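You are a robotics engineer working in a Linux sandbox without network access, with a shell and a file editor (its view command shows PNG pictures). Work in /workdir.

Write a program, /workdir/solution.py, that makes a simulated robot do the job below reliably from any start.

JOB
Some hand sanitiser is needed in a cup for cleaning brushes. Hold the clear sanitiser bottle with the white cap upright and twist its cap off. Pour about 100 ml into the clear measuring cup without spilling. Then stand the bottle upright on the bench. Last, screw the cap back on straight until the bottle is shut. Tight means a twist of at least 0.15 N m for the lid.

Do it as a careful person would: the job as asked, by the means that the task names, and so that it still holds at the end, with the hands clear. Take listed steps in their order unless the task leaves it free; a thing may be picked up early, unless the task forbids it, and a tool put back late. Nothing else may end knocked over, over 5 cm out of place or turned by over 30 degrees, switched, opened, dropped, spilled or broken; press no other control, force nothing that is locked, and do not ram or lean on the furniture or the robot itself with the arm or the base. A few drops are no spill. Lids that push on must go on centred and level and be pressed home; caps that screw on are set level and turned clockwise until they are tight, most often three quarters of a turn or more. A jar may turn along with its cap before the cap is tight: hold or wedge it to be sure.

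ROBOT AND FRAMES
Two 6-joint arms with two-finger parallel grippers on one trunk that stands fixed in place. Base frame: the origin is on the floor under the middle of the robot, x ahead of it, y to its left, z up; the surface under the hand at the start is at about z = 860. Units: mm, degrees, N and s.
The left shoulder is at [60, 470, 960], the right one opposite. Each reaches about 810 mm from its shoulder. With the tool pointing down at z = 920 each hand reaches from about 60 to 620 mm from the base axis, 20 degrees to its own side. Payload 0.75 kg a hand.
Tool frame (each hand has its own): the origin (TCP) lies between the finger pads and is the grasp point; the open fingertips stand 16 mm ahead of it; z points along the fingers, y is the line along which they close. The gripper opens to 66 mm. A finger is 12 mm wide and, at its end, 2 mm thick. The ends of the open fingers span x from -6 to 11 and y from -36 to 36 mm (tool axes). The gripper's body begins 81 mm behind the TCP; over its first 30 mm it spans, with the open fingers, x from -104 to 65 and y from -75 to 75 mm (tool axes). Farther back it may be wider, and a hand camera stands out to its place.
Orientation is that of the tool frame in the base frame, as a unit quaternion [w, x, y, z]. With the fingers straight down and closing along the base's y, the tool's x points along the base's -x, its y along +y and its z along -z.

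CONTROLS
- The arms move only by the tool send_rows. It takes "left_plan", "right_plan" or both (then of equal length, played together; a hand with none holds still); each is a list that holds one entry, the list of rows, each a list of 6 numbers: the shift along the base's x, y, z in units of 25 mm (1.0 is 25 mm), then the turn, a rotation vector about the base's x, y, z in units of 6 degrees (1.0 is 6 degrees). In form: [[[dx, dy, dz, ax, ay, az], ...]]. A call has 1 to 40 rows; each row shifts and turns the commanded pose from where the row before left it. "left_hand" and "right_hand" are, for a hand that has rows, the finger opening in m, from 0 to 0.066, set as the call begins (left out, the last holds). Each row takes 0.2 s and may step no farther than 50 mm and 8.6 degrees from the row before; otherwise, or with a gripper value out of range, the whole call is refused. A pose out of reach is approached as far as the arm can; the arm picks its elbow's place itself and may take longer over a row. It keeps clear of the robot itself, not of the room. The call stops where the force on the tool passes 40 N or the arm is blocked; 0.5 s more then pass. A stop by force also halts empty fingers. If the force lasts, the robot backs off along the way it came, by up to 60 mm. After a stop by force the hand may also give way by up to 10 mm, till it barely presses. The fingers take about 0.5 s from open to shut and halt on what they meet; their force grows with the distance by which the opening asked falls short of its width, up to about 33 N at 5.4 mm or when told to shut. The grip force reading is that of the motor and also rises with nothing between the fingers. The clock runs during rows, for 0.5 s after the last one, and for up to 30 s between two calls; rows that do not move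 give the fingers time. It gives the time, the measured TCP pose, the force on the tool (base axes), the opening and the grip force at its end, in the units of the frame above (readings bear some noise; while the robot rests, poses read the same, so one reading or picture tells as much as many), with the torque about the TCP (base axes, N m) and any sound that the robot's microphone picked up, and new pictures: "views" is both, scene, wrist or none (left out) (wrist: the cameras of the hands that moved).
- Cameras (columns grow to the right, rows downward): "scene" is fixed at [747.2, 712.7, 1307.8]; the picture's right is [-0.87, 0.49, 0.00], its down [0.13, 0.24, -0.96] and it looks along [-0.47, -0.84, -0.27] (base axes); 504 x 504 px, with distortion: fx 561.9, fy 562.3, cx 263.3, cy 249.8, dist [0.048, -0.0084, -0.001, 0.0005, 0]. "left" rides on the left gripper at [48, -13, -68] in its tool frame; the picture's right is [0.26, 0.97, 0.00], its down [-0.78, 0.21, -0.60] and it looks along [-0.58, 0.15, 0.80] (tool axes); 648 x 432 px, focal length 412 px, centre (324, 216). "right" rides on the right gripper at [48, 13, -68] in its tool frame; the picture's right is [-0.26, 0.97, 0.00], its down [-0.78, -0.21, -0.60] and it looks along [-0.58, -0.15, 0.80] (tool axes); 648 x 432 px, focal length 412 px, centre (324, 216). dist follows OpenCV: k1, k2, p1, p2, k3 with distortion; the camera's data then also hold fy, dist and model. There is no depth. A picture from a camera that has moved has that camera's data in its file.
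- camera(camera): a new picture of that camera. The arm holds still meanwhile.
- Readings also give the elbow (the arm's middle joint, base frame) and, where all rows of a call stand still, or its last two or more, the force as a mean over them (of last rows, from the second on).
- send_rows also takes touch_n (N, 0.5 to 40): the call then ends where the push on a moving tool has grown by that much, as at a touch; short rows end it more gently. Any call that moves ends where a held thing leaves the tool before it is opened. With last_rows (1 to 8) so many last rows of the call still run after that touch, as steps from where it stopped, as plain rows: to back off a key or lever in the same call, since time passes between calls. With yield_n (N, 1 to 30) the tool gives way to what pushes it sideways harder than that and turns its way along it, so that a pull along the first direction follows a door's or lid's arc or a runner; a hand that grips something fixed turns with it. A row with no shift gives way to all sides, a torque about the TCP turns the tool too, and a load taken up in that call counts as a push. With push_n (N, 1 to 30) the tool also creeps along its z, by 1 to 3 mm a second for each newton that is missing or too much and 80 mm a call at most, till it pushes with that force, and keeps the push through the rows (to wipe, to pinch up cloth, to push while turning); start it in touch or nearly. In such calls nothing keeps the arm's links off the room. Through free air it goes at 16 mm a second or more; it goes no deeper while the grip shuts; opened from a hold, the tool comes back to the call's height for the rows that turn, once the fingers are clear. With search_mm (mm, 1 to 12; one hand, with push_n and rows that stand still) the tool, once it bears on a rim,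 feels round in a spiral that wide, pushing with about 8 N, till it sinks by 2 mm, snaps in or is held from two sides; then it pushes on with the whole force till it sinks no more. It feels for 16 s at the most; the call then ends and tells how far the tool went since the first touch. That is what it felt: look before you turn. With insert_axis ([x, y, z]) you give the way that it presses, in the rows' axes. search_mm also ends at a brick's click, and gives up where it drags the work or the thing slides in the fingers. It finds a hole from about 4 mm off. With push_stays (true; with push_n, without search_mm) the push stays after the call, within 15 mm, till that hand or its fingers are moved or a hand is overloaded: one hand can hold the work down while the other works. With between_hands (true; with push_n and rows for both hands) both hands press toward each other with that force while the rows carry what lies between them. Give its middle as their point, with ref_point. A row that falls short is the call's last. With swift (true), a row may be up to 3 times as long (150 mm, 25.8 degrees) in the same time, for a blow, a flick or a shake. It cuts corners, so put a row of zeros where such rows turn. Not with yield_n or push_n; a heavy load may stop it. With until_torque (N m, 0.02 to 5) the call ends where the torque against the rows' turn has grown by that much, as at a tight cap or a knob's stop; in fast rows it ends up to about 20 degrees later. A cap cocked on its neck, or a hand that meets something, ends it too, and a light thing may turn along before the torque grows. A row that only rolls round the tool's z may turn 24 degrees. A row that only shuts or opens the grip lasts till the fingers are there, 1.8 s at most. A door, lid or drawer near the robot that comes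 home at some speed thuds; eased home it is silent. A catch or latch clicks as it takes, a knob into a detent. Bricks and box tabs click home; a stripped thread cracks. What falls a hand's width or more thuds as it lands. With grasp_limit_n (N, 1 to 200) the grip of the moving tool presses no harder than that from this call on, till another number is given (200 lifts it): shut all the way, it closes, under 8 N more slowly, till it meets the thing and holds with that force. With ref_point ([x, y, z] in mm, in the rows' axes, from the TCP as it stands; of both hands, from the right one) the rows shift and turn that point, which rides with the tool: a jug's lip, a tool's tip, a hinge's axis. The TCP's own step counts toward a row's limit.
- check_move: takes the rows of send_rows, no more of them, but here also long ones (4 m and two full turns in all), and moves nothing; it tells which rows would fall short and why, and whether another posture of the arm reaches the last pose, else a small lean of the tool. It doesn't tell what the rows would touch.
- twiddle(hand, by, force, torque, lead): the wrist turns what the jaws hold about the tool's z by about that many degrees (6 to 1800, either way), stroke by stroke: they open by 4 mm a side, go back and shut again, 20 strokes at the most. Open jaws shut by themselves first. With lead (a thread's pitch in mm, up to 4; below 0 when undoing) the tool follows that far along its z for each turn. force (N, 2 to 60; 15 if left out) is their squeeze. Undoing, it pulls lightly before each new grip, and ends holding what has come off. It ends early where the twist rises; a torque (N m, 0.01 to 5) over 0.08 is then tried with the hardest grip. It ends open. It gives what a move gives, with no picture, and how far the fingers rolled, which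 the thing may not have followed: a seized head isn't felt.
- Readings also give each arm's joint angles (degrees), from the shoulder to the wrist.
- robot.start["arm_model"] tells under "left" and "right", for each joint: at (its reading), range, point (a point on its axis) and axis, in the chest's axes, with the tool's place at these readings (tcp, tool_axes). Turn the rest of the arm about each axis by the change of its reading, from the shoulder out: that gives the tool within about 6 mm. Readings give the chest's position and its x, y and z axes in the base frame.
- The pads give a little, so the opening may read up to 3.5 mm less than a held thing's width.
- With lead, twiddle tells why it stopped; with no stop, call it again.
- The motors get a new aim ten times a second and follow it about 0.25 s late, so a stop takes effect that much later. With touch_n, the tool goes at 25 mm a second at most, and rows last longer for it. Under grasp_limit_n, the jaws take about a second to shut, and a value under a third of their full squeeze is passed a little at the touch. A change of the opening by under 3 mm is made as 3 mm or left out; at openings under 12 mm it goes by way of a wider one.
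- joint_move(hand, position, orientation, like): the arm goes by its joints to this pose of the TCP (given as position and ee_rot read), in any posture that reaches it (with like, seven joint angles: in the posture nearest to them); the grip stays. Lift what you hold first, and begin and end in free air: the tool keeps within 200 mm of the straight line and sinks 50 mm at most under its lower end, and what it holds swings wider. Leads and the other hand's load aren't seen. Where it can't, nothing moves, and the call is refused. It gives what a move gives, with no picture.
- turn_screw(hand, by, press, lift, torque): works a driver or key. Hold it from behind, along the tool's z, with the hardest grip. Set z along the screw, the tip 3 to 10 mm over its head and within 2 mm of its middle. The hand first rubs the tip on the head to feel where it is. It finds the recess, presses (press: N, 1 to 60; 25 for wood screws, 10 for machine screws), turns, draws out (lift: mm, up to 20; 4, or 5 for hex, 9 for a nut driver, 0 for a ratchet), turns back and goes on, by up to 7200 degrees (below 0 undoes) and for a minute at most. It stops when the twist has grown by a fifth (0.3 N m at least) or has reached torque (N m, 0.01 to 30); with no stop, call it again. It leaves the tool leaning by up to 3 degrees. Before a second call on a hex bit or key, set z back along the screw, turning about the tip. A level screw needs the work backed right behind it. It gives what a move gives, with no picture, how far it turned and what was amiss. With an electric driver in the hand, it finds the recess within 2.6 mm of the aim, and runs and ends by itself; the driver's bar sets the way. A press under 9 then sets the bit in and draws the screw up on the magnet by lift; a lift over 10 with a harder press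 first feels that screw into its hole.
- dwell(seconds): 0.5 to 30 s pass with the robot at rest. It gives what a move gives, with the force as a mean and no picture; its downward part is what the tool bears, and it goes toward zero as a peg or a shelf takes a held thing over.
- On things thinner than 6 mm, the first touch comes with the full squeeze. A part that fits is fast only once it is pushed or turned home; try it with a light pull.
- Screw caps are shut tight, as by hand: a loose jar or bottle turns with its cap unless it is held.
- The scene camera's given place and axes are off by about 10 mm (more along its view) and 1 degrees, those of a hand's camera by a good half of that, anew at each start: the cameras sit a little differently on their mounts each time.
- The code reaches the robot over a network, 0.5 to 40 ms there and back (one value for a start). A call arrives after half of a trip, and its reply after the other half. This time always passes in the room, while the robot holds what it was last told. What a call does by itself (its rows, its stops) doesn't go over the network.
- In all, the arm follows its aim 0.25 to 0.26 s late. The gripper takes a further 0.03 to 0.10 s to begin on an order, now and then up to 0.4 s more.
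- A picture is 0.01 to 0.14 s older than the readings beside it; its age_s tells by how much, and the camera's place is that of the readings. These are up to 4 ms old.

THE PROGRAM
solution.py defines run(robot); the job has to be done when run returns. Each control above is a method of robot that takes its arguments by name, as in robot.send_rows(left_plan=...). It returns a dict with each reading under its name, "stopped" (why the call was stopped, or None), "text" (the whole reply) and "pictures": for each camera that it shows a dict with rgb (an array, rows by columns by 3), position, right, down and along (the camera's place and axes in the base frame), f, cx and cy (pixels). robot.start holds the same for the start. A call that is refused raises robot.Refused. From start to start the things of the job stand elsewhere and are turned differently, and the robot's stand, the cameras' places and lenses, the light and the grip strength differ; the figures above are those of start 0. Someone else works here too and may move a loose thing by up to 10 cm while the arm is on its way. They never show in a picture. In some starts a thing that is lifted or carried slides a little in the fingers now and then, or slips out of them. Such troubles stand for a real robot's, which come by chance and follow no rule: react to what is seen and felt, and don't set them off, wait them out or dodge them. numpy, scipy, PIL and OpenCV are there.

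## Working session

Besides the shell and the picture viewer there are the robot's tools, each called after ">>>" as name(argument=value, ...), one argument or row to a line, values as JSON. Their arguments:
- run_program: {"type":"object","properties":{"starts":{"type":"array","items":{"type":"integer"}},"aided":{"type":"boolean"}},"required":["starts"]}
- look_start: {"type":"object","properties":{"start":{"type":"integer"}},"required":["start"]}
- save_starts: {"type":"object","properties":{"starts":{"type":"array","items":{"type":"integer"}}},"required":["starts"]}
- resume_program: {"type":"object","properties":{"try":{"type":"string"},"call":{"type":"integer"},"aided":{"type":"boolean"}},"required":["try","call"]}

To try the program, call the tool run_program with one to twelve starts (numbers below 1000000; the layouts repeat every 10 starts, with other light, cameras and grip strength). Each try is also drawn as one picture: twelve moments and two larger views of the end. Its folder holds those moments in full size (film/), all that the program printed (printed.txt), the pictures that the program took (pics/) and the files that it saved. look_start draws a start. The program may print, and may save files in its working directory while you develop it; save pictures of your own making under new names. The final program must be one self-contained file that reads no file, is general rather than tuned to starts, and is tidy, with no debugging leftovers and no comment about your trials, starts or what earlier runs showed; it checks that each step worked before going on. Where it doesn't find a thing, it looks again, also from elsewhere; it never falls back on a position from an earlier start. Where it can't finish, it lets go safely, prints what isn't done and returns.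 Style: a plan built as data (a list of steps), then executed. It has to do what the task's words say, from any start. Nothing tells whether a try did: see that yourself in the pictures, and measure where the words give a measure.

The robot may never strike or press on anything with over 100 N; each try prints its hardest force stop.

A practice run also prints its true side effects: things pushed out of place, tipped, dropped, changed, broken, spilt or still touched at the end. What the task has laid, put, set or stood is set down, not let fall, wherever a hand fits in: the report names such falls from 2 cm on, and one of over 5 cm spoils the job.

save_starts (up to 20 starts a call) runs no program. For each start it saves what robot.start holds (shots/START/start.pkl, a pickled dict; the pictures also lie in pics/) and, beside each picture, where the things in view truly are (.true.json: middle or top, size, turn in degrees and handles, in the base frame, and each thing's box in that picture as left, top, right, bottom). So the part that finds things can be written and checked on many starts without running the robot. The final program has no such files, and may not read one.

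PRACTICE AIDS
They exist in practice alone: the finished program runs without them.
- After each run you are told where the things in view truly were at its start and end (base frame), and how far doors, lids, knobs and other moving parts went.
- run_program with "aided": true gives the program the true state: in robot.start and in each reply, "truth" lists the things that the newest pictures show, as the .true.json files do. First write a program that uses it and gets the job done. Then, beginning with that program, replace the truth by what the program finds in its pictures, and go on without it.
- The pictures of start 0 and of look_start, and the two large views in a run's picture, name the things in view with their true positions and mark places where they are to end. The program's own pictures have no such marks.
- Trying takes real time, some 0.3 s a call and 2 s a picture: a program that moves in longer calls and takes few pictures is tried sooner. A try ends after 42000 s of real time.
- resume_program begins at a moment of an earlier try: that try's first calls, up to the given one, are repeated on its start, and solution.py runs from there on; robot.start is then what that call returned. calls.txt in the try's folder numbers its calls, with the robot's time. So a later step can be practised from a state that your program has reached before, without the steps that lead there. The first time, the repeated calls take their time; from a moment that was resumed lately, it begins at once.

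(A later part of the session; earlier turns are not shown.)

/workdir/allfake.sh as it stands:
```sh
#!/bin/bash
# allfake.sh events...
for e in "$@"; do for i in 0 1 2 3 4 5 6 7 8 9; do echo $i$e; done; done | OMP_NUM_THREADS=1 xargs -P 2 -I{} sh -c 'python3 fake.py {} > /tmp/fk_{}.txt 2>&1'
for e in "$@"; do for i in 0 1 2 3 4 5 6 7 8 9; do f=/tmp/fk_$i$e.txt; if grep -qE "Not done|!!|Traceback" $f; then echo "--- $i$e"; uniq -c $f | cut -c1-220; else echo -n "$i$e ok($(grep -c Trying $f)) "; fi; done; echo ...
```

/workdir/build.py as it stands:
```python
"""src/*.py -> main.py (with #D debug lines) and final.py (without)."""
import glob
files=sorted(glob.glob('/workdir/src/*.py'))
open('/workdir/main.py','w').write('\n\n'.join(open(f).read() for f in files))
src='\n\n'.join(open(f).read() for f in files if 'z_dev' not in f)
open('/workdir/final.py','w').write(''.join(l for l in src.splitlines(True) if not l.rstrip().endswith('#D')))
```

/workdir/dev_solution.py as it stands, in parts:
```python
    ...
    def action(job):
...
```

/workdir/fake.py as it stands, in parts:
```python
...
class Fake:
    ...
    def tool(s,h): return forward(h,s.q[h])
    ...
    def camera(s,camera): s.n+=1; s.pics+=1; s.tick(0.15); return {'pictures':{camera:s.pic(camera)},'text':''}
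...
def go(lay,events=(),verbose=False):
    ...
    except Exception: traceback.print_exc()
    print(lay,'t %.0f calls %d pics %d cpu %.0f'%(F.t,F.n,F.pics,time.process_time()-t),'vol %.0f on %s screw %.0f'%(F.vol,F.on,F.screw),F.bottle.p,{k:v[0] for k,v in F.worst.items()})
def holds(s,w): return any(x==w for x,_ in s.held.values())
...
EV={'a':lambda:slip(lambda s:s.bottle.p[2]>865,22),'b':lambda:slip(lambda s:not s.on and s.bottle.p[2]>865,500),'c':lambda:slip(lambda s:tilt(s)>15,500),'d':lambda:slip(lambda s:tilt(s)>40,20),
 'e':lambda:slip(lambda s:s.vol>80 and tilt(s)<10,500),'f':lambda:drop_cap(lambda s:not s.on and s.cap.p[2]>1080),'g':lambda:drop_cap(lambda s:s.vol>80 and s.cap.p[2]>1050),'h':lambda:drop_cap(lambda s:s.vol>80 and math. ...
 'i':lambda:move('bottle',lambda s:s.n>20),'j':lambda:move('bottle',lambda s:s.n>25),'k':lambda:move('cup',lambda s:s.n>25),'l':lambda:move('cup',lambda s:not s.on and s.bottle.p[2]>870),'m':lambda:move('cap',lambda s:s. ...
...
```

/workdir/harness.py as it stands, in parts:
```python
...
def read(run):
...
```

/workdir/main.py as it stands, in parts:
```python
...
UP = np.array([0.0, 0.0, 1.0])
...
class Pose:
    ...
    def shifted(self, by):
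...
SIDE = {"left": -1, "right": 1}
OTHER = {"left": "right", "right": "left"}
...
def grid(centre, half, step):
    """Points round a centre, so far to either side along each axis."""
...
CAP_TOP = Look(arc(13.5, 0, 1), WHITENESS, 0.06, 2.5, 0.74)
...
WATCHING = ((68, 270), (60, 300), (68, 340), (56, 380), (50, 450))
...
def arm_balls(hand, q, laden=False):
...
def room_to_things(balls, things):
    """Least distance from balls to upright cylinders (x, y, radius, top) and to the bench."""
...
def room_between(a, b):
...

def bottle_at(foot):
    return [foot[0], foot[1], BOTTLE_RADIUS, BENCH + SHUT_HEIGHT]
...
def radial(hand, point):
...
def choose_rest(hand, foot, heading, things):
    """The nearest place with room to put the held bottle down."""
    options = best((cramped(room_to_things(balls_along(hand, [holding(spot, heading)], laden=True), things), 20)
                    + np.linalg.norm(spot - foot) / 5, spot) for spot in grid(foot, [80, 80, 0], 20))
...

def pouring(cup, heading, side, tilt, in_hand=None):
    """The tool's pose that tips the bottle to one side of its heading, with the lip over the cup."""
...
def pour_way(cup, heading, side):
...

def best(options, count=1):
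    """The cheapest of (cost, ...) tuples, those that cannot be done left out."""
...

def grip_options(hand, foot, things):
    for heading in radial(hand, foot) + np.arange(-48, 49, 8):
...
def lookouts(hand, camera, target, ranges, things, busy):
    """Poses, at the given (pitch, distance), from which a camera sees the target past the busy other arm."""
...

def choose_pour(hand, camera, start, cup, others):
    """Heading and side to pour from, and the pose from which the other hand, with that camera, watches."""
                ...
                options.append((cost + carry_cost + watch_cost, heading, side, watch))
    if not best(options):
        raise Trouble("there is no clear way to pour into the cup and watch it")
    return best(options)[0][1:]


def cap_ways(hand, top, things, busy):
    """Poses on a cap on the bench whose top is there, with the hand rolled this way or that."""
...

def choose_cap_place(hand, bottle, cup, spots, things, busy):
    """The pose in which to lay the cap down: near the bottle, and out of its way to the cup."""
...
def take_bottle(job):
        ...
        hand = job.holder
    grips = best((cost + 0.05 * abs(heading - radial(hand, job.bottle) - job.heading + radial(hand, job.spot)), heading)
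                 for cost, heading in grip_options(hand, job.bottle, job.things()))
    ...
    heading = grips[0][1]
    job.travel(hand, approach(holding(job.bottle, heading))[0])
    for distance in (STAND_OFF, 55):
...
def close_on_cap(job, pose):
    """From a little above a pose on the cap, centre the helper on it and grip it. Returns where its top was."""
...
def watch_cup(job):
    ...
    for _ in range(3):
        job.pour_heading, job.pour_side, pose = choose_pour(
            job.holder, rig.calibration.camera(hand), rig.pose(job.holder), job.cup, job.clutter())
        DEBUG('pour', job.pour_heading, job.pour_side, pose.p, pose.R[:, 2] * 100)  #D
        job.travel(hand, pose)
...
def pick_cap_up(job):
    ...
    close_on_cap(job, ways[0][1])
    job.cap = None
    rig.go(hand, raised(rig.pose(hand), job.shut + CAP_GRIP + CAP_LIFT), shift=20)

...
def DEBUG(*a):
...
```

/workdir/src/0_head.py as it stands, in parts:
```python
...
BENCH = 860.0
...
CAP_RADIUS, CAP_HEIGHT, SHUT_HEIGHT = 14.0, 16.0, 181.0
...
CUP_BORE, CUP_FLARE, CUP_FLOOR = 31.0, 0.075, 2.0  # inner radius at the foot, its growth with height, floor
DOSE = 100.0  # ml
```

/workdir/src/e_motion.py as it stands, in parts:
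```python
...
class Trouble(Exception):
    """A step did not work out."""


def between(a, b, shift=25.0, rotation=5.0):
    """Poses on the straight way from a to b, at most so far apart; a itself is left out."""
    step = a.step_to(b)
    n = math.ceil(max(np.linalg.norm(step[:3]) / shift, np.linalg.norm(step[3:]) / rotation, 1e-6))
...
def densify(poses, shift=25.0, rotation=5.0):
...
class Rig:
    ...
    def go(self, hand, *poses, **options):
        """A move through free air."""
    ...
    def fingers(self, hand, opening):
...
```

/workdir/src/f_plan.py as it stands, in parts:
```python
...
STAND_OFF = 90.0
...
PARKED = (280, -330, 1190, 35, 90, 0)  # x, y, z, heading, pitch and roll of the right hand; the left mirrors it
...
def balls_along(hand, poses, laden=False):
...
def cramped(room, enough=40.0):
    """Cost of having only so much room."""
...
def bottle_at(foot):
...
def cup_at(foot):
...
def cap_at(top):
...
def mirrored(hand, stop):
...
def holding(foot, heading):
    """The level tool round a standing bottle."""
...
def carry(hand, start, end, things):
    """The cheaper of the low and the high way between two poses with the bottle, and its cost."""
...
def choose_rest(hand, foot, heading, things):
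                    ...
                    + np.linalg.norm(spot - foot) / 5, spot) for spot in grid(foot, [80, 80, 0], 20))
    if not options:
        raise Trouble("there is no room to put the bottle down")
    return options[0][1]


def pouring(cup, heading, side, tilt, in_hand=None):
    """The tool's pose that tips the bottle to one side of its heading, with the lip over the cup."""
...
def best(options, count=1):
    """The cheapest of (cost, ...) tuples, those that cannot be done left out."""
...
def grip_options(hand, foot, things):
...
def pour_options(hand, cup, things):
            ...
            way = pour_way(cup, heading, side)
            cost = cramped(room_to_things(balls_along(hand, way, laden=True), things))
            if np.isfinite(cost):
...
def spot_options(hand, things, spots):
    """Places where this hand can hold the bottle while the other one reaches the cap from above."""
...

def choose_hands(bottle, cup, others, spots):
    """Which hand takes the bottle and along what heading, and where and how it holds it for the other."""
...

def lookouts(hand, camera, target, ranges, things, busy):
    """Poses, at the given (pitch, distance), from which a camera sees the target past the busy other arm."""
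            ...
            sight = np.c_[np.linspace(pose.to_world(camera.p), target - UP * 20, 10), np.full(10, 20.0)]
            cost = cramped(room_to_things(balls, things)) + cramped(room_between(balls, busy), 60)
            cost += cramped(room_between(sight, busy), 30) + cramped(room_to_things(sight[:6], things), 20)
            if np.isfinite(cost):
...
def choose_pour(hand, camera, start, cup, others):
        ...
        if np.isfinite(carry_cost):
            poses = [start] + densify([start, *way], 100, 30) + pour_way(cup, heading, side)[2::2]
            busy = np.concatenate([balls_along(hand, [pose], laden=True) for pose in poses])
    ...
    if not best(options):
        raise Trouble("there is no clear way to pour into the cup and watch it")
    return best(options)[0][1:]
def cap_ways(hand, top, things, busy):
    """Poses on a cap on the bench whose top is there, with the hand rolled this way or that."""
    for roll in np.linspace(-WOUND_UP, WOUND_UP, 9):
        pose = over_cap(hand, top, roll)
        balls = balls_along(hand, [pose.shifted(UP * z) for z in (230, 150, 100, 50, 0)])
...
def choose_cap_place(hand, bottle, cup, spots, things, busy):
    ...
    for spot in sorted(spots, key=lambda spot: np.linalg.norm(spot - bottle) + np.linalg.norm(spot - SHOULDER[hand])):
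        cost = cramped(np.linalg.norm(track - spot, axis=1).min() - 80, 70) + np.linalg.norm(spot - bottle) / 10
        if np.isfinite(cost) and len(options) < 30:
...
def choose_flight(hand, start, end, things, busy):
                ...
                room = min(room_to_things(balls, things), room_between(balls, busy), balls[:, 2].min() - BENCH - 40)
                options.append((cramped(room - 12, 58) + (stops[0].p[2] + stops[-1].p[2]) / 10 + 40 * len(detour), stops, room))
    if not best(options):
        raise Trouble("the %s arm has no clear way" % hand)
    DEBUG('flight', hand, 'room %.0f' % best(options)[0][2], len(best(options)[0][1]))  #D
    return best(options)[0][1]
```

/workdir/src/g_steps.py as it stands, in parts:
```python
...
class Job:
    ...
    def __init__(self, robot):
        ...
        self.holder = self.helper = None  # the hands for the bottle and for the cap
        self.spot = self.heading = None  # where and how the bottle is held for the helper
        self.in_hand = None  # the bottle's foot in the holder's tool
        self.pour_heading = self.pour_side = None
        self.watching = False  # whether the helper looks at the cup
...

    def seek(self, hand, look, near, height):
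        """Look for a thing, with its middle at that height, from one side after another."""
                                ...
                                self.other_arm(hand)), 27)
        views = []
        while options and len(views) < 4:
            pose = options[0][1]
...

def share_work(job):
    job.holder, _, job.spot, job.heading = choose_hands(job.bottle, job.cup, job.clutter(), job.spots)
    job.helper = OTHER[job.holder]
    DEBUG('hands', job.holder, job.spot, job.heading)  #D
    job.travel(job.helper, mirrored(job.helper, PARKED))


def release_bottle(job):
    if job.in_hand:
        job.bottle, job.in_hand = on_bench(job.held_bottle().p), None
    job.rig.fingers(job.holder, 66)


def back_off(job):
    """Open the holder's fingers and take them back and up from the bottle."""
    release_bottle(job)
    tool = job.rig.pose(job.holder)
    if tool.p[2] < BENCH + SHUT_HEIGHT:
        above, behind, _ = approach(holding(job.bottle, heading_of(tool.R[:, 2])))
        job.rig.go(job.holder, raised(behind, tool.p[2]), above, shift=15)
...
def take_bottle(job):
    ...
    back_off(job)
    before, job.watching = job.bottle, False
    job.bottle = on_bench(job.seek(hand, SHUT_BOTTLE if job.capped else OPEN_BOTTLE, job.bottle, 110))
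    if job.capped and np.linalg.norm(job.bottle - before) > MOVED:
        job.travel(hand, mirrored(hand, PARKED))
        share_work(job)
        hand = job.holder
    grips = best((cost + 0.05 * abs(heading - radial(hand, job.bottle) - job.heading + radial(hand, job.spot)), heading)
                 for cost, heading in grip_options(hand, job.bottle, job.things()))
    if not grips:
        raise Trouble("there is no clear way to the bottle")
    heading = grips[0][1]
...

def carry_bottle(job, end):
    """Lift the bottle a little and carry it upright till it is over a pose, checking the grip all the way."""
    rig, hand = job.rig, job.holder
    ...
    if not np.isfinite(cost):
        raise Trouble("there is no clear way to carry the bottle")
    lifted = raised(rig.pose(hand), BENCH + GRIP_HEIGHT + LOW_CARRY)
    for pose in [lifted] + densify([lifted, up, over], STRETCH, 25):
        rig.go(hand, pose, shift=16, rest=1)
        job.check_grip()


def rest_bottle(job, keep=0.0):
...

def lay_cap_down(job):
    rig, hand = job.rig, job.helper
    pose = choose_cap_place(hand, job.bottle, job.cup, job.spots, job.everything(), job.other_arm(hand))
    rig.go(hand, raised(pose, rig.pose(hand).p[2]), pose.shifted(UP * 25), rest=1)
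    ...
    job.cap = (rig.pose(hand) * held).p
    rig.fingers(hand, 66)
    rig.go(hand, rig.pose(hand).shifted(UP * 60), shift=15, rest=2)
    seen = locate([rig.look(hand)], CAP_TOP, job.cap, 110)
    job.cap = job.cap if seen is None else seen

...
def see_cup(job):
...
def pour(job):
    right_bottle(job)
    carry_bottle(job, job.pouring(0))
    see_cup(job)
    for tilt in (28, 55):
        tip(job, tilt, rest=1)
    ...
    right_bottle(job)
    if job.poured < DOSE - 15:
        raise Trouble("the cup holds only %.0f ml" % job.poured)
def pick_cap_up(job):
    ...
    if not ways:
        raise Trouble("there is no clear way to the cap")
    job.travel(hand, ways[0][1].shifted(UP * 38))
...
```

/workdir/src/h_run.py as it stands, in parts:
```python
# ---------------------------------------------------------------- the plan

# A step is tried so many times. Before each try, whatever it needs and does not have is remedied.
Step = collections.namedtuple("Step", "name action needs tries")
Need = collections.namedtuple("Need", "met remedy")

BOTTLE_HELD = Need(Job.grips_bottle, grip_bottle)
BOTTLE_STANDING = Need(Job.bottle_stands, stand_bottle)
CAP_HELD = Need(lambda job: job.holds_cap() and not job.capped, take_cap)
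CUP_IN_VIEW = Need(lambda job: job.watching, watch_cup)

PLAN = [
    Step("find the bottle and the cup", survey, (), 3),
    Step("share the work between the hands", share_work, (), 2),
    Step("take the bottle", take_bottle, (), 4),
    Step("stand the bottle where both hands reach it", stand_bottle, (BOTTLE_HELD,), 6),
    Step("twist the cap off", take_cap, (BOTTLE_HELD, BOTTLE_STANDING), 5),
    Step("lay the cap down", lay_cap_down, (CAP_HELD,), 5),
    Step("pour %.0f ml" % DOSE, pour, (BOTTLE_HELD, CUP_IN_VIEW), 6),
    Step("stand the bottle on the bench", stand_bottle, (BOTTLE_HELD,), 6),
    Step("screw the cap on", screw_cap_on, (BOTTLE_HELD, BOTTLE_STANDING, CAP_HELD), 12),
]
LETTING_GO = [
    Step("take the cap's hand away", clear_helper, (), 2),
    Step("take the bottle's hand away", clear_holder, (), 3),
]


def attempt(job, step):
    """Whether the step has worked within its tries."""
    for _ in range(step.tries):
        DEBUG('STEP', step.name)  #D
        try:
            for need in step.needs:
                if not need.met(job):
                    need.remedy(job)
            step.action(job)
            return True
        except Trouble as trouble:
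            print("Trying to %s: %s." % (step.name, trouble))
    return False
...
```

```bash
cd /workdir && python3 - <<'E'
def sub(path, old, new, count=1):
    s=open(path).read(); assert s.count(old)>=1,(path,old); open(path,'w').write(s.replace(old,new,count))
def cut(path, first, nxt, new):
    s=open(path).read(); a=s.index(first); b=s.index(nxt,a) if nxt else len(s); open(path,'w').write(s[:a]+new+s[b:])
E_,F_,G_,H_='src/e_motion.py','src/f_plan.py','src/g_steps.py','src/h_run.py'
sub(E_,'''    """A step did not work out."""
''','''    """A step did not work out."""


class NoWay(Trouble):
    """A step cannot work out unless the work is shared and placed anew."""
''')
cut(F_,'def choose_hands','def lookouts','''def choose_hands(bottle, cup, cap, others, spots):
    """Which hand takes the bottle, and where and along what heading it holds it for the other.

    From there it has to get to the cup or, if a cap's top is given, to leave the other hand a way to that.
    """
    things, plans = [cup_at(cup), *others], []
    for hand in SIDE:
        grips, pours = best(grip_options(hand, bottle, things), 3), best(pour_options(hand, cup, others), 6)
        for cost, spot, heading in best(spot_options(hand, things, [bottle, *spots]), 8 if cap is None else 40):
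            held = holding(spot, heading)
            fetches = [own + carry(hand, holding(bottle, h), held, things)[0] for own, h in grips]
            if cap is None:
                errands = [own + carry(hand, held, pouring(cup, h, s, 0), things)[0] for own, h, s in pours]
            else:
                busy = balls_along(hand, [held], laden=True)
                errands = [own for own, _ in cap_ways(OTHER[hand], cap, [bottle_at(spot), *things], busy)]
            plans.append((cost + min(fetches, default=np.inf) + min(errands, default=np.inf), hand, spot, heading))
    if not best(plans):
        raise NoWay("neither hand has a clear way with the bottle")
    return best(plans)[0][1:]


''')
sub(F_,'raise Trouble("there is no clear way to pour','raise NoWay("there is no clear way to pour')
sub(F_,'''rolled this way or that."""
''','''rolled this way or that."""
    things = [thing for thing in things if thing != cap_at(top)]
''')
sub(F_,'''                options.append((cramped(room - 12, 58) + (stops[0].p[2] + stops[-1].p[2]) / 10 + 40 * len(detour), stops, room))
''','''                length = (stops[0].p[2] + stops[-1].p[2]) / 10 + 40 * len(detour)
                options.append((cramped(room - 12, 58) + length, stops))
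''')
sub(F_,"    DEBUG('flight', hand, 'room %.0f' % best(options)[0][2], len(best(options)[0][1]))  #D\n","")

sub(G_,'''        self.spot = self.heading = None  # where and how the bottle is held for the helper
''','''        self.spot = self.heading = None  # where and how the bottle is held for the helper
        self.stuck = False  # whether these choices have turned out not to work
''')
sub(G_,'''    def seek(self''','''    def park(self, hand):
        self.travel(hand, mirrored(hand, PARKED))

    def seek(self''')
cut(G_,'def share_work','def release_bottle','''def share_work(job):
    cap = job.cap if job.poured > DOSE - LEEWAY else None
    job.holder, job.spot, job.heading = choose_hands(job.bottle, job.cup, cap, job.clutter(), job.spots)
    job.helper, job.stuck = OTHER[job.holder], False
    DEBUG('hands', job.holder, job.spot, job.heading)  #D
    job.park(job.helper)


def rearrange(job):
    """Put everything down and share the work anew."""
    clear_helper(job)
    clear_holder(job)
    job.park(job.holder)
    share_work(job)


''')
sub(G_,'    if tool.p[2] < BENCH + SHUT_HEIGHT:\n','    if tool.p[2] < BENCH + SHUT_HEIGHT and math.dist(tool.p[:2], job.bottle[:2]) < STAND_OFF + MOVED:\n')
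sub(G_,'''    if job.capped and np.linalg.norm(job.bottle - before) > MOVED:
        job.travel(hand, mirrored(hand, PARKED))
        share_work(job)
        hand = job.holder
''','''    if np.linalg.norm(job.bottle - before) > 2 * MOVED:
        raise NoWay("the bottle has been moved")
''')
sub(G_,'raise Trouble("there is no clear way to the bottle")','raise NoWay("there is no clear way to the bottle")')
sub(G_,'raise Trouble("there is no clear way to carry the bottle")','raise NoWay("there is no clear way to carry the bottle")')
sub(G_,'raise Trouble("there is no clear way to the cap")','raise NoWay("there is no clear way to the cap")')
sub(G_,'''def carry_bottle(job, end):
    """Lift the bottle a little and carry it upright till it is over a pose, checking the grip all the way."""''',
'''def carry_bottle(job, end, checks=(Job.check_grip,)):
    """Lift the bottle a little and carry it upright till it is over a pose, with checks all the way."""''')
sub(G_,'''        rig.go(hand, pose, shift=16, rest=1)
        job.check_grip()
''','''        rig.go(hand, pose, shift=16, rest=1)
        for check in checks:
            check(job)
''')
sub(G_,'''    carry_bottle(job, job.pouring(0))
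    see_cup(job)
''','''    carry_bottle(job, job.pouring(0), (Job.check_grip, see_cup))
''')
sub(G_,'job.poured < DOSE - 15','job.poured < DOSE - LEEWAY')
sub('src/0_head.py','DOSE = 100.0  # ml','DOSE, LEEWAY = 100.0, 15.0  # ml')
sub(G_,'''def lay_cap_down(job):
    rig, hand = job.rig, job.helper
''','''def find_cap(job):
    job.rig.fingers(job.helper, 66)
    job.cap = job.seek(job.helper, CAP_TOP, np.r_[job.cap[:2], BENCH + CAP_HEIGHT], CAP_HEIGHT)


def lay_cap_down(job):
    """Lay the held cap on the bench; one that has got there by itself is only looked for."""
    rig, hand = job.rig, job.helper
    if job.cap is not None:
        return find_cap(job)
''')
sub(G_,'''    rig.fingers(hand, 66)
    job.cap = job.seek(hand, CAP_TOP, np.r_[job.cap[:2], BENCH + CAP_HEIGHT], CAP_HEIGHT)
    ways = best(cap_ways(hand, job.cap, [t for t in job.everything() if t != cap_at(job.cap)], job.other_arm(hand)))
''','''    find_cap(job)
    ways = best(cap_ways(hand, job.cap, job.everything(), job.other_arm(hand)))
''')
sub(G_,'    job.travel(job.helper, mirrored(job.helper, PARKED))\n','    job.park(job.helper)\n')
open(H_,'w').write('''# ---------------------------------------------------------------- the plan

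# A step is tried so many times. Before each try, whatever it needs and does not have is remedied.
Step = collections.namedtuple("Step", "name action needs tries")
Need = collections.namedtuple("Need", "met remedy")

CLEAR_WAYS = Need(lambda job: not job.stuck, rearrange)
BOTTLE_HELD = Need(Job.grips_bottle, grip_bottle)
BOTTLE_STANDING = Need(Job.bottle_stands, stand_bottle)
CAP_OFF = Need(lambda job: not job.capped and (job.cap is not None or job.holds_cap()), take_cap)
CAP_HELD = Need(lambda job: not job.capped and job.holds_cap(), take_cap)
CUP_IN_VIEW = Need(lambda job: job.watching, watch_cup)

PLAN = [
    Step("find the bottle and the cup", survey, (), 3),
    Step("share the work between the hands", share_work, (), 2),
    Step("take the bottle", take_bottle, (CLEAR_WAYS,), 6),
    Step("stand the bottle where both hands reach it", stand_bottle, (CLEAR_WAYS, BOTTLE_HELD), 6),
    Step("twist the cap off", take_cap, (CLEAR_WAYS, BOTTLE_HELD, BOTTLE_STANDING), 6),
    Step("lay the cap down", lay_cap_down, (CAP_OFF,), 5),
    Step("pour %.0f ml" % DOSE, pour, (CLEAR_WAYS, BOTTLE_HELD, CUP_IN_VIEW), 8),
    Step("stand the bottle on the bench", stand_bottle, (CLEAR_WAYS, BOTTLE_HELD), 6),
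    Step("screw the cap on", screw_cap_on, (CLEAR_WAYS, BOTTLE_HELD, BOTTLE_STANDING, CAP_HELD), 12),
]
LETTING_GO = [
    Step("take the cap's hand away", clear_helper, (), 2),
    Step("take the bottle's hand away", clear_holder, (), 3),
]


def attempt(job, step):
    """Whether the step has worked within its tries."""
    for _ in range(step.tries):
        DEBUG('STEP', step.name)  #D
        try:
            for need in step.needs:
                if not need.met(job):
                    need.remedy(job)
            step.action(job)
            return True
        except Exception as trouble:  # whatever it is, the hands still have to let go in the end
            if not isinstance(trouble, Trouble): import traceback; traceback.print_exc(file=__import__('sys').stdout)  #D
            print("Trying to %s: %s." % (step.name, trouble))
            job.stuck = isinstance(trouble, NoWay)
    return False


def run(robot):
    job = Job(robot)
    left = list(PLAN)
    while left and attempt(job, left[0]):
        left.pop(0)
    if job.holder:
        left += [step for step in LETTING_GO if not attempt(job, step)]
    undone = [step.name for step in left] + ["stop pouring in time"] * (job.poured > DOSE + LEEWAY)
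    print("The cup reads %.0f ml of the %.0f wanted." % (job.poured, DOSE))
    print("Not done: %s." % "; ".join(undone) if undone else "All steps are done.")
''')
E
sed -i 's/\["stop pouring in time"\] \* (job.poured > DOSE + LEEWAY)/["stop pouring in time"] * int(job.poured > DOSE + LEEWAY)/' src/h_run.py
python3 build.py; sed -i 's/uniq -c $f | cut -c1-220/uniq -c $f | grep -v "cup reads" | cut -c1-200/' allfake.sh; time ./allfake.sh "" f g l k m
```

```text
0 ok(0) 1 ok(0) 2 ok(0) 3 ok(0) 4 ok(0) 5 ok(0) 6 ok(0) 7 ok(0) 8 ok(0) 9 ok(0) 
--- 0f
      1 0f: Trying to lay the cap down: the cap is not where it was.
      1 Trying to screw the cap on: there is no clear way to the cap.
     11 Trying to screw the cap on: neither hand has a clear way with the bottle.
      1 Not done: screw the cap on.
      1 0 t 292 calls 251 pics 80 cpu 23 vol 97 on False screw 320 [300. 100. 860.] {'things': 2, 'arms': 22, 'bench': -5, 'bottle': -28}
1f ok(2) 2f ok(2) --- 3f
      1 3f: Trying to lay the cap down: the cap is not where it was.
      1 Trying to screw the cap on: there is no clear way to the cap.
     11 Trying to screw the cap on: neither hand has a clear way with the bottle.
      1 Not done: screw the cap on.
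      1 3 t 288 calls 246 pics 77 cpu 18 vol 97 on False screw 280 [360. 130. 860.] {'things': 2, 'arms': 22, 'bench': -5, 'bottle': -28}
4f ok(2) 5f ok(2) 6f ok(2) --- 7f
      1 7f: Trying to lay the cap down: the cap is not where it was.
      1 Trying to screw the cap on: there is no clear way to the cap.
     11 Trying to screw the cap on: neither hand has a clear way with the bottle.
      1 Not done: screw the cap on.
      1 7 t 297 calls 253 pics 80 cpu 21 vol 97 on False screw 320 [300.  70. 860.] {'things': 2, 'arms': 22, 'bench': -5, 'bottle': -28}
8f ok(2) 9f ok(2) 
--- 0g
      1 0g: Trying to screw the cap on: the cap is not seen in the fingers.
      1 Trying to screw the cap on: the cap is not where it was.
      1 Trying to screw the cap on: there is no clear way to the cap.
      9 Trying to screw the cap on: neither hand has a clear way with the bottle.
      1 Not done: screw the cap on.
      1 0 t 296 calls 254 pics 83 cpu 20 vol 97 on False screw 320 [300. 100. 860.] {'things': 2, 'arms': 22, 'bench': -5, 'bottle': -28}
1g ok(3) 2g ok(3) --- 3g
      1 3g: Trying to screw the cap on: the cap is not seen in the fingers.
      1 Trying to screw the cap on: the cap is not where it was.
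      1 Trying to screw the cap on: there is no clear way to the cap.
      9 Trying to screw the cap on: neither hand has a clear way with the bottle.
      1 Not done: screw the cap on.
      1 3 t 295 calls 254 pics 83 cpu 15 vol 97 on False screw 280 [360. 130. 860.] {'things': 2, 'arms': 22, 'bench': -5, 'bottle': -28}
4g ok(3) 5g ok(3) 6g ok(3) --- 7g
      1 7g: Trying to screw the cap on: the cap is not seen in the fingers.
      1 Trying to screw the cap on: the cap is not where it was.
      1 Trying to screw the cap on: there is no clear way to the cap.
      9 Trying to screw the cap on: neither hand has a clear way with the bottle.
      1 Not done: screw the cap on.
      1 7 t 302 calls 261 pics 86 cpu 18 vol 97 on False screw 320 [300.  70. 860.] {'things': 2, 'arms': 22, 'bench': -5, 'bottle': -28}
8g ok(3) 9g ok(3) 
0l ok(3) 1l ok(1) 2l ok(1) 3l ok(1) 4l ok(1) 5l ok(1) 6l ok(1) 7l ok(1) 8l ok(1) 9l ok(1) 
0k ok(2) 1k ok(0) 2k ok(0) --- 3k
      1 3k: Trying to pour 100 ml: there is no clear way to pour into the cup and watch it.
      7 Trying to pour 100 ml: there is no clear way to pour into the cup and watch it.
      1 Not done: pour 100 ml; stand the bottle on the bench; screw the cap on.
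      1 3 t 365 calls 253 pics 66 cpu 16 vol 0 on False screw 280 [359.8 130.1 860. ] {'things': -5, 'arms': 22, 'bench': -5, 'bottle': -28}
4k ok(0) 5k ok(0) 6k ok(0) --- 7k
      1 7k: Trying to pour 100 ml: there is no clear way to pour into the cup and watch it.
     12 Trying to screw the cap on: it is not to be seen near (390, 220).
      1 Not done: screw the cap on.
      1 7 t 234 calls 235 pics 97 cpu 5 vol 97 on False screw 320 [ 300. -170.  860.] {'things': 2, 'arms': -30, 'bench': -5, 'bottle': -28}
8k ok(0) 9k ok(1) 
0m ok(0) 1m ok(0) 2m ok(0) --- 3m
      1 3m: Trying to screw the cap on: there is no clear way to the cap.
     11 Trying to screw the cap on: neither hand has a clear way with the bottle.
      1 Not done: screw the cap on.
      1 3 t 289 calls 246 pics 77 cpu 18 vol 97 on False screw 280 [360. 130. 860.] {'things': 2, 'arms': 22, 'bench': -5, 'bottle': -28}
4m ok(0) 5m ok(0) 6m ok(0) 7m ok(0) 8m ok(0) 9m ok(0) 
real	3m19.141s
user	6m29.256s
sys	0m2.657s
```

```bash
cd /workdir && sed -i "s/{k:v\[0\] for k,v in F.worst.items()}/{k:v if verbose else v[0] for k,v in F.worst.items()}/" fake.py && python3 fake.py 7kv | grep -v -E "settle|lower|dose|still" | cut -c1-220 | head -40; cat > t37.py <<'E'
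import pickle,main
from main import *
np.set_printoptions(precision=0,suppress=True,linewidth=200)
for lay,hand in ((0,'right'),(3,'right'),(7,'right'),(0,'left')):
    b,cup,spots,others,*_=pickle.load(open(f'runs/008_start1{lay}/map.pkl','rb'))
    O=best(spot_options(hand,[cup_at(cup),*others],spots),400)
    print(lay,hand,len(spots),len(O),' '.join('(%.0f,%.0f:%.0f)'%(s[0],s[1],c) for c,s,h in O))
E
python3 t37.py
```

```text
7kv: 0 t0 STEP find the bottle and the cup
18 t25 cal [0. 0. 0. 0. 0. 0. 0. 0. 0. 0. 0. 0. 0. 0. 0. 0. 0. 0. 0. 0. 0. 0. 0. 0.] [0. 0. 0.]
18 t25 STEP share the work between the hands
18 t25 hands right [300.  70. 860.] 66.03751102542182
20 t29 STEP take the bottle
33 t45 STEP stand the bottle where both hands reach it
62 t70 STEP twist the cap off
71 t88 lifted 22.000000000000227
72 t89 STEP lay the cap down
80 t100 STEP pour 100 ml
80 t100 pour 54.80274881607256 -1 [ 442.   101.3 1002.6] [ -5.7 -37.  -92.7]
Trying to pour 100 ml: there is no clear way to pour into the cup and watch it.
84 t105 STEP pour 100 ml
93 t121 hands left [ 300. -170.  860.] -61.44395478041653
108 t142 pour -70.34467190209969 1 [ 350.6 -142.9 1002.6] [  2.9  37.3 -92.7]
180 t189 STEP stand the bottle on the bench
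203 t206 STEP screw the cap on
Trying to screw the cap on: it is not to be seen near (390, 220).
205 t207 STEP screw the cap on
Trying to screw the cap on: it is not to be seen near (390, 220).
207 t209 STEP screw the cap on
Trying to screw the cap on: it is not to be seen near (390, 220).
209 t210 STEP screw the cap on
Trying to screw the cap on: it is not to be seen near (390, 220).
211 t211 STEP screw the cap on
Trying to screw the cap on: it is not to be seen near (390, 220).
213 t212 STEP screw the cap on
Trying to screw the cap on: it is not to be seen near (390, 220).
215 t214 STEP screw the cap on
Trying to screw the cap on: it is not to be seen near (390, 220).
217 t215 STEP screw the cap on
Trying to screw the cap on: it is not to be seen near (390, 220).
219 t216 STEP screw the cap on
Trying to screw the cap on: it is not to be seen near (390, 220).
221 t217 STEP screw the cap on
Trying to screw the cap on: it is not to be seen near (390, 220).
223 t219 STEP screw the cap on
Trying to screw the cap on: it is not to be seen near (390, 220).
225 t220 STEP screw the cap on
Trying to screw the cap on: it is not to be seen near (390, 220).
0 right 491 20 (270,130:0) (270,70:0) (300,70:0) (240,160:0) (330,100:0) (240,220:0) (300,100:0) (240,190:0) (270,100:0) (270,160:0) (240,250:1) (300,130:1) (240,280:6) (270,190:13) (330,130:21) (270,250:26) (270,220:30) (300,160:36) (270,280:36) (360,130:44)
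3 right 445 15 (300,70:0) (390,160:0) (330,100:0) (300,130:0) (300,100:0) (330,130:0) (360,130:0) (420,190:2) (360,160:3) (390,190:16) (330,160:17) (420,220:20) (300,160:21) (360,190:77) (390,220:85)
7 right 422 23 (330,190:0) (330,160:0) (300,190:0) (300,70:0) (360,160:0) (330,100:0) (300,130:0) (300,100:0) (330,130:0) (300,160:0) (360,130:0) (360,190:0) (300,220:0) (390,190:0) (330,220:1) (390,160:1) (360,220:2) (420,190:2) (300,250:3) (390,220:4) (330,250:5) (420,220:10) (360,250:11)
0 left 491 32 (270,-50:0) (390,-170:0) (300,-80:0) (330,-110:0) (300,-110:0) (330,-170:0) (360,-110:0) (270,-200:0) (300,-170:0) (270,-110:0) (360,-170:0) (330,-200:0) (390,-140:0) (360,-140:0) (300,-140:0) (270,-140:0) (270,-80:0) (300,-200:0) (270,-170:0) (330,-140:0) (270,-230:0) (360,-200:0) (420,-170:0) (300,-230:0) (390,-200:1) (330,-230:1) (270,-260:3) (420,-200:3) (360,-230:3) (300,-260:5) (390,-230:7) (330,-260:10)
```

```bash
cd /workdir && python3 fake.py 7kv | grep -v -E "settle|lower|dose|still" | cut -c1-220 | tail -1; cat > t38.py <<'E'
import sys,fake,main
from main import *
T=fake.Fake.tick
def tick(s,dt):
    T(s,dt); B={h:arm_balls(h,s.q[h],s.held.get(h,[0])[0]=='bottle') for h in SIDE}; r=room_between(B['left'],B['right'])
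    if r<15: print('   near',s.n,'%.0f'%r,s.tool('left').p,s.tool('right').p)
fake.Fake.tick=tick
a=sys.argv[1]; fake.go(int(a[0]),[fake.EV[c]() for c in a[1:]],True)
E
python3 t38.py 7k | grep -E "near [0-9]|STEP|hands|pour " | head -40
```

```text
7 t 234 calls 235 pics 97 cpu 5 vol 97 on False screw 320 [ 300. -170.  860.] {'things': (2, 126), 'arms': (-30, 190), 'bench': (-5, 232), 'bottle': (-28, 32)}
0 t0 STEP find the bottle and the cup
18 t25 STEP share the work between the hands
18 t25 hands right [300.  70. 860.] 66.03751102542182
20 t29 STEP take the bottle
33 t45 STEP stand the bottle where both hands reach it
62 t70 STEP twist the cap off
72 t89 STEP lay the cap down
80 t100 STEP pour 100 ml
80 t100 pour 54.80274881607256 -1 [ 442.   101.3 1002.6] [ -5.7 -37.  -92.7]
Trying to pour 100 ml: there is no clear way to pour into the cup and watch it.
84 t105 STEP pour 100 ml
93 t121 hands left [ 300. -170.  860.] -61.44395478041653
108 t142 pour -70.34467190209969 1 [ 350.6 -142.9 1002.6] [  2.9  37.3 -92.7]
180 t189 STEP stand the bottle on the bench
   near 188 10 [299.4 -96.3 988. ] [ 350.4 -143.1 1002.3]
   near 188 -2 [ 299.5 -108.6  988. ] [ 350.4 -143.1 1002.3]
   near 188 -14 [ 299.6 -120.8  988. ] [ 350.4 -143.1 1002.3]
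   near 188 -14 [ 299.6 -120.8  988. ] [ 350.4 -143.1 1002.3]
   near 188 -14 [ 299.6 -120.8  988. ] [ 350.4 -143.1 1002.3]
   near 189 -14 [ 299.6 -120.8  988. ] [ 350.4 -143.1 1002.3]
   near 190 -24 [ 299.7 -133.1  988. ] [ 350.4 -143.1 1002.3]
   near 190 -30 [ 299.8 -145.4  988. ] [ 350.4 -143.1 1002.3]
   near 190 -26 [ 299.9 -157.7  988. ] [ 350.4 -143.1 1002.3]
   near 190 -16 [ 300. -170.  988.] [ 350.4 -143.1 1002.3]
   near 190 -16 [ 300. -170.  988.] [ 350.4 -143.1 1002.3]
   near 190 -16 [ 300. -170.  988.] [ 350.4 -143.1 1002.3]
   near 191 -16 [ 300. -170.  988.] [ 350.4 -143.1 1002.3]
   near 192 -14 [ 300.  -170.   981.5] [ 350.4 -143.1 1002.3]
   near 192 -10 [ 300. -170.  975.] [ 350.4 -143.1 1002.3]
   near 192 -10 [ 300. -170.  975.] [ 350.4 -143.1 1002.3]
   near 192 -10 [ 300. -170.  975.] [ 350.4 -143.1 1002.3]
   near 192 -10 [ 300. -170.  975.] [ 350.4 -143.1 1002.3]
   near 193 -8 [ 300.  -170.   971.1] [ 350.4 -143.1 1002.3]
   near 193 -5 [ 300.  -170.   967.2] [ 350.4 -143.1 1002.3]
   near 193 -2 [ 300.  -170.   963.4] [ 350.4 -143.1 1002.3]
   near 193 -2 [ 300. -170.  963.] [ 350.4 -143.1 1002.3]
   near 193 -2 [ 300. -170.  963.] [ 350.4 -143.1 1002.3]
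   near 193 -2 [ 300. -170.  963.] [ 350.4 -143.1 1002.3]
   near 194 -2 [ 300. -170.  963.] [ 350.4 -143.1 1002.3]
   near 194 -2 [ 300. -170.  963.] [ 350.4 -143.1 1002.3]
```

```bash
cd /workdir && cat > ed.py <<'E'
def sub(path, old, new, count=1):
    s=open(path).read(); assert s.count(old)>=1,(path,old); open(path,'w').write(s.replace(old,new,count))
def cut(path, first, nxt, new):
    s=open(path).read(); a=s.index(first); b=s.index(nxt,a) if nxt else len(s); open(path,'w').write(s[:a]+new+s[b:])
E_,F_,G_,H_,D_='src/e_motion.py','src/f_plan.py','src/g_steps.py','src/h_run.py','src/d_find.py'
E
python3 - <<'E'
from ed import *
sub(F_,'cramped(room_between(balls, busy), 60)\n            cost += cramped(room_between(sight','cramped(room_between(balls, busy) - 20)\n            cost += cramped(room_between(sight')
sub(F_,'densify([start, *way], 100, 30)','densify([start, *way], 60, 20)')
sub(G_,'''    for pose in [lifted] + densify([lifted, up, over], STRETCH, 25):
''','''    way = [lifted] + densify([lifted, up, over], STRETCH, 25)
    if room_between(np.concatenate([laden_balls(hand, pose) for pose in way]), job.other_arm(hand)) < 20:
        clear_helper(job)
    for pose in way:
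''')
sub(G_,"np.concatenate([laden_balls(hand, pose) for pose in way])","balls_along(hand, way, laden=True)")
sub(G_,'''    job.park(job.helper)


def rearrange''','''

def rearrange''')
sub(G_,'''    before, job.watching = job.bottle, False
''','''    clear_helper(job)
    before = job.bottle
''')
sub(G_,'''    job.rig.fingers(job.helper, 66)
    job.park(job.helper)
''','''    job.watching = False
    job.rig.fingers(job.helper, 66)
    job.park(job.helper)
''')
sub(G_,'''        views = []
        while options''','''        if not options:
            raise NoWay("the %s hand cannot get a look at (%.0f, %.0f)" % (hand, near[0], near[1]))
        views = []
        while options''')
sub(F_,'np.linalg.norm(track - spot, axis=1).min() - 80, 70)','np.linalg.norm(track - spot, axis=1).min() - 80, 100)')
E
python3 build.py; time ./allfake.sh "" k l m a b c d e n i j
```

```text
0 ok(0) 1 ok(0) 2 ok(0) 3 ok(0) 4 ok(0) 5 ok(0) 6 ok(0) 7 ok(0) 8 ok(0) 9 ok(0) 
0k ok(2) 1k ok(0) 2k ok(0) --- 3k
      1 3k: Trying to pour 100 ml: there is no clear way to pour into the cup and watch it.
      7 Trying to pour 100 ml: there is no clear way to pour into the cup and watch it.
      1 Not done: pour 100 ml; stand the bottle on the bench; screw the cap on.
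      1 3 t 374 calls 261 pics 66 cpu 16 vol 0 on False screw 280 [359.8 130.1 860. ] {'things': 20, 'arms': 22, 'bench': -5, 'bottle': -28}
4k ok(0) 5k ok(0) 6k ok(0) 7k ok(2) 8k ok(0) 9k ok(1) 
0l ok(3) 1l ok(1) 2l ok(1) --- 3l
      1 3l: Trying to pour 100 ml: the cup is not where it was.
      1 Trying to pour 100 ml: there is no clear way to pour into the cup and watch it.
     12 Trying to screw the cap on: the right arm has no clear way.
      1 Not done: screw the cap on.
      1 3 t 242 calls 245 pics 100 cpu 5 vol 97 on False screw 280 [300. -80. 860.] {'things': 2, 'arms': 22, 'bench': -5, 'bottle': -28}
4l ok(1) 5l ok(1) 6l ok(1) 7l ok(1) --- 8l
      1 8l: Trying to pour 100 ml: the cup is not where it was.
      7 Trying to pour 100 ml: there is no clear way to pour into the cup and watch it.
      1 Not done: pour 100 ml; stand the bottle on the bench; screw the cap on.
      1 8 t 346 calls 247 pics 65 cpu 15 vol 0 on False screw 320 [ 360.3 -111.1  860. ] {'things': 56, 'arms': 22, 'bench': -5, 'bottle': -28}
--- 9l
      1 9l: Trying to pour 100 ml: the cup is not where it was.
      7 Trying to pour 100 ml: there is no clear way to pour into the cup and watch it.
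      1 Not done: pour 100 ml; stand the bottle on the bench; screw the cap on.
      1 9 t 342 calls 243 pics 63 cpu 16 vol 0 on False screw 320 [ 360.5 -111.   860. ] {'things': 22, 'arms': 22, 'bench': -5, 'bottle': -28}

0m ok(0) 1m ok(0) 2m ok(0) 3m ok(0) 4m ok(0) 5m ok(0) 6m ok(0) 7m ok(0) 8m ok(0) 9m ok(0) 
0a ok(1) 1a ok(1) 2a ok(1) 3a ok(1) 4a ok(1) 5a ok(1) 6a ok(1) 7a ok(1) 8a ok(1) 9a ok(1) 
0b ok(1) 1b ok(1) 2b ok(1) 3b ok(1) 4b ok(1) 5b ok(1) 6b ok(1) 7b ok(1) 8b ok(1) 9b ok(1) 
0c ok(1) 1c ok(1) 2c ok(1) 3c ok(1) 4c ok(1) 5c ok(1) 6c ok(1) 7c ok(1) 8c ok(1) 9c ok(1) 
0d ok(1) 1d ok(1) 2d ok(1) 3d ok(1) 4d ok(1) 5d ok(1) 6d ok(1) 7d ok(1) 8d ok(1) 9d ok(1) 
0e ok(1) 1e ok(1) 2e ok(1) 3e ok(1) 4e ok(1) 5e ok(1) 6e ok(1) 7e ok(1) 8e ok(1) 9e ok(1) 
0n ok(1) 1n ok(1) 2n ok(1) 3n ok(1) 4n ok(1) 5n ok(1) 6n ok(1) 7n ok(1) 8n ok(1) 9n ok(1) 
0i ok(1) 1i ok(1) 2i ok(1) 3i ok(1) 4i ok(1) 5i ok(1) 6i ok(1) 7i ok(1) 8i ok(1) 9i ok(1) 
0j ok(2) 1j ok(2) 2j ok(2) 3j ok(2) 4j ok(2) 5j ok(2) 6j ok(2) 7j ok(2) 8j ok(2) 9j ok(2) 
real	4m35.951s
user	9m1.379s
sys	0m5.738s
```

```bash
cd /workdir && python3 - <<'E'
from ed import *
s=open(F_).read()
a=s.index('def choose_hands'); b=s.index('def lookouts'); s=s[:a]+s[b:]
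a=s.index('def choose_pour'); b=s.index('def cap_ways')
s=s[:a]+'''def pour_plans(hand, camera, start, cup, others):
    """Headings and sides to pour from, each with a pose from which the other hand, with that camera, watches."""
    things = [cup_at(cup), *others]
    for cost, heading, side in best(pour_options(hand, cup, others), 10):
        carry_cost, way = carry(hand, start, pouring(cup, heading, side, 0), things)
        if np.isfinite(carry_cost):
            poses = [start] + densify([start, *way], 60, 20) + pour_way(cup, heading, side)[2::2]
            busy = np.concatenate([balls_along(hand, [pose], laden=True) for pose in poses])
            for watch_cost, watch in best(lookouts(OTHER[hand], camera, cup + UP * 45, WATCHING, things, busy)):
                yield cost + carry_cost + watch_cost, heading, side, watch


'''+s[b:]
a=s.index('def choose_cap_place')
s=s[:a]+'''def choose_hands(calibration, bottle, cup, cap, others, spots):
    """Which hand takes the bottle, and where and along what heading it holds it for the other.

    From there it has to get to the cup or, if a cap's top is given, to leave the other hand a way to that.
    """
    things, plans = [cup_at(cup), *others], []
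    for hand, other in OTHER.items():
        grips = best(grip_options(hand, bottle, things), 3)
        for cost, spot, heading in best(spot_options(hand, things, [bottle, *spots]), 8 if cap is None else 40):
            held = holding(spot, heading)
            fetches = ((own + carry(hand, holding(bottle, h), held, things)[0],) for own, h in grips)
            if cap is None:
                errands = pour_plans(hand, calibration.camera(other), held, cup, others)
            else:
                errands = cap_ways(other, cap, [bottle_at(spot), *things], balls_along(hand, [held], laden=True))
            plans += [(cost + fetch[0] + errand[0], hand, spot, heading)
                      for fetch in best(fetches) for errand in best(errands)]
    return choose(plans, "neither hand has a clear way with the bottle")


'''+s[a:]
s=s.replace('''def grip_options(''','''def choose(options, complaint):
    """The cheapest option, without its cost."""
    for option in best(options):
        return option[1:]
    raise NoWay(complaint)


def grip_options(''',1)
s=s.replace('''    if not best(options):
        raise Trouble("the %s arm has no clear way" % hand)
    return best(options)[0][1]
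''','''    return choose(options, "the %s arm has no clear way" % hand)[0]
''')
s=s.replace('''    if not best(options):
        raise Trouble("there is no room to lay the cap down")
    return best(options)[0][1]
''','''    return choose(options, "there is no room to lay the cap down")[0]
''')
a=s.index('    options = best((cramped(room_to_things(balls_along(hand, [holding(spot'); b=s.index('def pouring')
s=s[:a]+'''    options = ((cramped(room_to_things(balls_along(hand, [holding(spot, heading)], laden=True), things), 20)
                + np.linalg.norm(spot - foot) / 5, spot) for spot in grid(foot, [80, 80, 0], 20))
    return choose(options, "there is no room to put the bottle down")[0]


'''+s[b:]
# best/choose go before their first use
a=s.index('def best('); b=s.index('def grip_options'); blk=s[a:b]; s=s[:a]+s[b:]
s=s.replace('def bottle_at(',blk+'def bottle_at(',1)
open(F_,'w').write(s)
sub(G_,'''    job.holder, job.spot, job.heading = choose_hands(job.bottle, job.cup, cap, job.clutter(), job.spots)
''','''    job.holder, job.spot, job.heading = choose_hands(
        job.rig.calibration, job.bottle, job.cup, cap, job.clutter(), job.spots)
''')
sub(G_,'''        job.pour_heading, job.pour_side, pose = choose_pour(
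            job.holder, rig.calibration.camera(hand), rig.pose(job.holder), job.cup, job.clutter())
''','''        plans = pour_plans(job.holder, rig.calibration.camera(hand), rig.pose(job.holder), job.cup, job.clutter())
        job.pour_heading, job.pour_side, pose = choose(plans, "there is no clear way to pour and to watch the cup")
''')
cut(G_,'    grips = best((cost + 0.05','    job.travel(hand, approach','''    planned = job.heading - radial(hand, job.spot) + radial(hand, job.bottle)
    grips = ((cost + 0.05 * abs(h - planned), h) for cost, h in grip_options(hand, job.bottle, job.things()))
    heading, = choose(grips, "there is no clear way to the bottle")
''')
cut(G_,'    ways = best(cap_ways(hand, job.cap','    job.cap = None\n','''    pose, = choose(cap_ways(hand, job.cap, job.everything(), job.other_arm(hand)), "there is no clear way to the cap")
    job.travel(hand, pose.shifted(UP * 38))
    close_on_cap(job, pose)
''')
E
python3 build.py; for i in 0 1 2 3 4 5 6 7 8 9; do python3 fake.py ${i}v | grep -E "hands [lr]| pour -?[0-9]|Trying|Trace|^$i t [0-9]" | cut -c1-200; done
```

```text
18 t25 hands right [300.  70. 860.] 66.03751102542182
34 t47 STEP stand the bottle where both hands reach it
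75 t95 STEP pour 100 ml
75 t95 pour 49.59946351939399 1 [ 232.5  294.8 1002.6] [ 29.3 -23.4 -92.7]
0 t 213 calls 205 pics 83 cpu 7 vol 97 on True screw -2 [299.9  70.  860. ] {'things': (2, 151), 'arms': (21, 195), 'bench': (-5, 202), 'bottle': (-28, 33)}
18 t25 hands right [330. 100. 860.] 64.6538240580533
34 t47 STEP stand the bottle where both hands reach it
79 t97 STEP pour 100 ml
79 t97 pour 61.655591237048206 -1 [ 523.1  201.4 1002.6] [  3.4 -37.3 -92.7]
1 t 214 calls 209 pics 85 cpu 7 vol 97 on True screw -2 [330. 100. 860.] {'things': (2, 101), 'arms': (21, 199), 'bench': (-5, 206), 'bottle': (-28, 33)}
18 t25 hands right [330. 100. 860.] 64.6538240580533
34 t47 STEP stand the bottle where both hands reach it
81 t99 STEP pour 100 ml
81 t99 pour 64.68557267709431 -1 [ 455.4  291.2 1002.6] [ -6.8 -36.8 -92.7]
2 t 211 calls 207 pics 83 cpu 5 vol 97 on True screw -2 [330. 100. 860.] {'things': (2, 100), 'arms': (21, 197), 'bench': (-5, 204), 'bottle': (-28, 33)}
18 t25 hands right [360. 130. 860.] 63.43494882292201
34 t47 STEP stand the bottle where both hands reach it
75 t95 STEP pour 100 ml
75 t95 pour 55.420613859825494 1 [ 167.4  339.3 1002.6] [ 28.4 -24.4 -92.7]
3 t 209 calls 200 pics 80 cpu 6 vol 97 on True screw -2 [360. 130. 860.] {'things': (2, 148), 'arms': (21, 190), 'bench': (-5, 197), 'bottle': (-28, 33)}
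18 t25 hands left [ 360. -110.  860.] -62.65012421993013
34 t47 STEP stand the bottle where both hands reach it
55 t79 STEP pour 100 ml
55 t79 pour -61.41712385447795 1 [ 496.8 -155.3 1002.6] [ -0.3  37.5 -92.7]
4 t 193 calls 181 pics 72 cpu 8 vol 97 on True screw -2 [ 360. -110.  860.] {'things': (2, 128), 'arms': (21, 171), 'bench': (-5, 178), 'bottle': (-28, 33)}
18 t25 hands left [270. -50. 860.] -68.00887008282287
34 t47 STEP stand the bottle where both hands reach it
73 t92 STEP pour 100 ml
73 t92 pour -50.786808382364256 1 [421.5 -35.5 992.2] [-14.6  47.8 -86.6]
5 t 209 calls 204 pics 82 cpu 8 vol 97 on True screw -2 [269.9 -50.  860. ] {'things': (2, 95), 'arms': (21, 194), 'bench': (-5, 201), 'bottle': (-28, 33)}
18 t25 hands left [ 330. -110.  860.] -65.03721016919299
34 t47 STEP stand the bottle where both hands reach it
75 t94 STEP pour 100 ml
75 t94 pour -68.92840806454042 1 [ 507.3  -90.1 1005.7] [  9.6  55.1 -82.9]
6 t 218 calls 216 pics 89 cpu 5 vol 97 on True screw -2 [ 330. -110.  860.] {'things': (2, 103), 'arms': (21, 206), 'bench': (-5, 213), 'bottle': (-28, 33)}
18 t25 hands right [300.  70. 860.] 66.03751102542182
34 t47 STEP stand the bottle where both hands reach it
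81 t101 STEP pour 100 ml
81 t101 pour 54.80274881607256 -1 [ 442.   101.3 1002.6] [ -5.7 -37.  -92.7]
7 t 214 calls 207 pics 83 cpu 5 vol 97 on True screw -2 [300.  70. 860.] {'things': (2, 100), 'arms': (21, 197), 'bench': (-5, 204), 'bottle': (-28, 33)}
18 t25 hands left [ 360. -110.  860.] -62.65012421993013
34 t47 STEP stand the bottle where both hands reach it
75 t94 STEP pour 100 ml
75 t94 pour -46.5928257327146 1 [ 513.3 -135.8  993.5] [-14.7  62.6 -76.6]
8 t 217 calls 211 pics 86 cpu 5 vol 97 on True screw -2 [ 359.9 -110.   860. ] {'things': (2, 154), 'arms': (21, 201), 'bench': (-5, 208), 'bottle': (-28, 33)}
18 t25 hands right [330. 100. 860.] 64.6538240580533
34 t47 STEP stand the bottle where both hands reach it
75 t94 STEP pour 100 ml
75 t94 pour 82.9064903726634 -1 [ 355.6  291.8 1002.6] [ 12.9 -35.2 -92.7]
9 t 206 calls 196 pics 77 cpu 8 vol 97 on True screw -2 [330. 100. 860.] {'things': (2, 91), 'arms': (21, 186), 'bench': (-5, 193), 'bottle': (-28, 33)}
```

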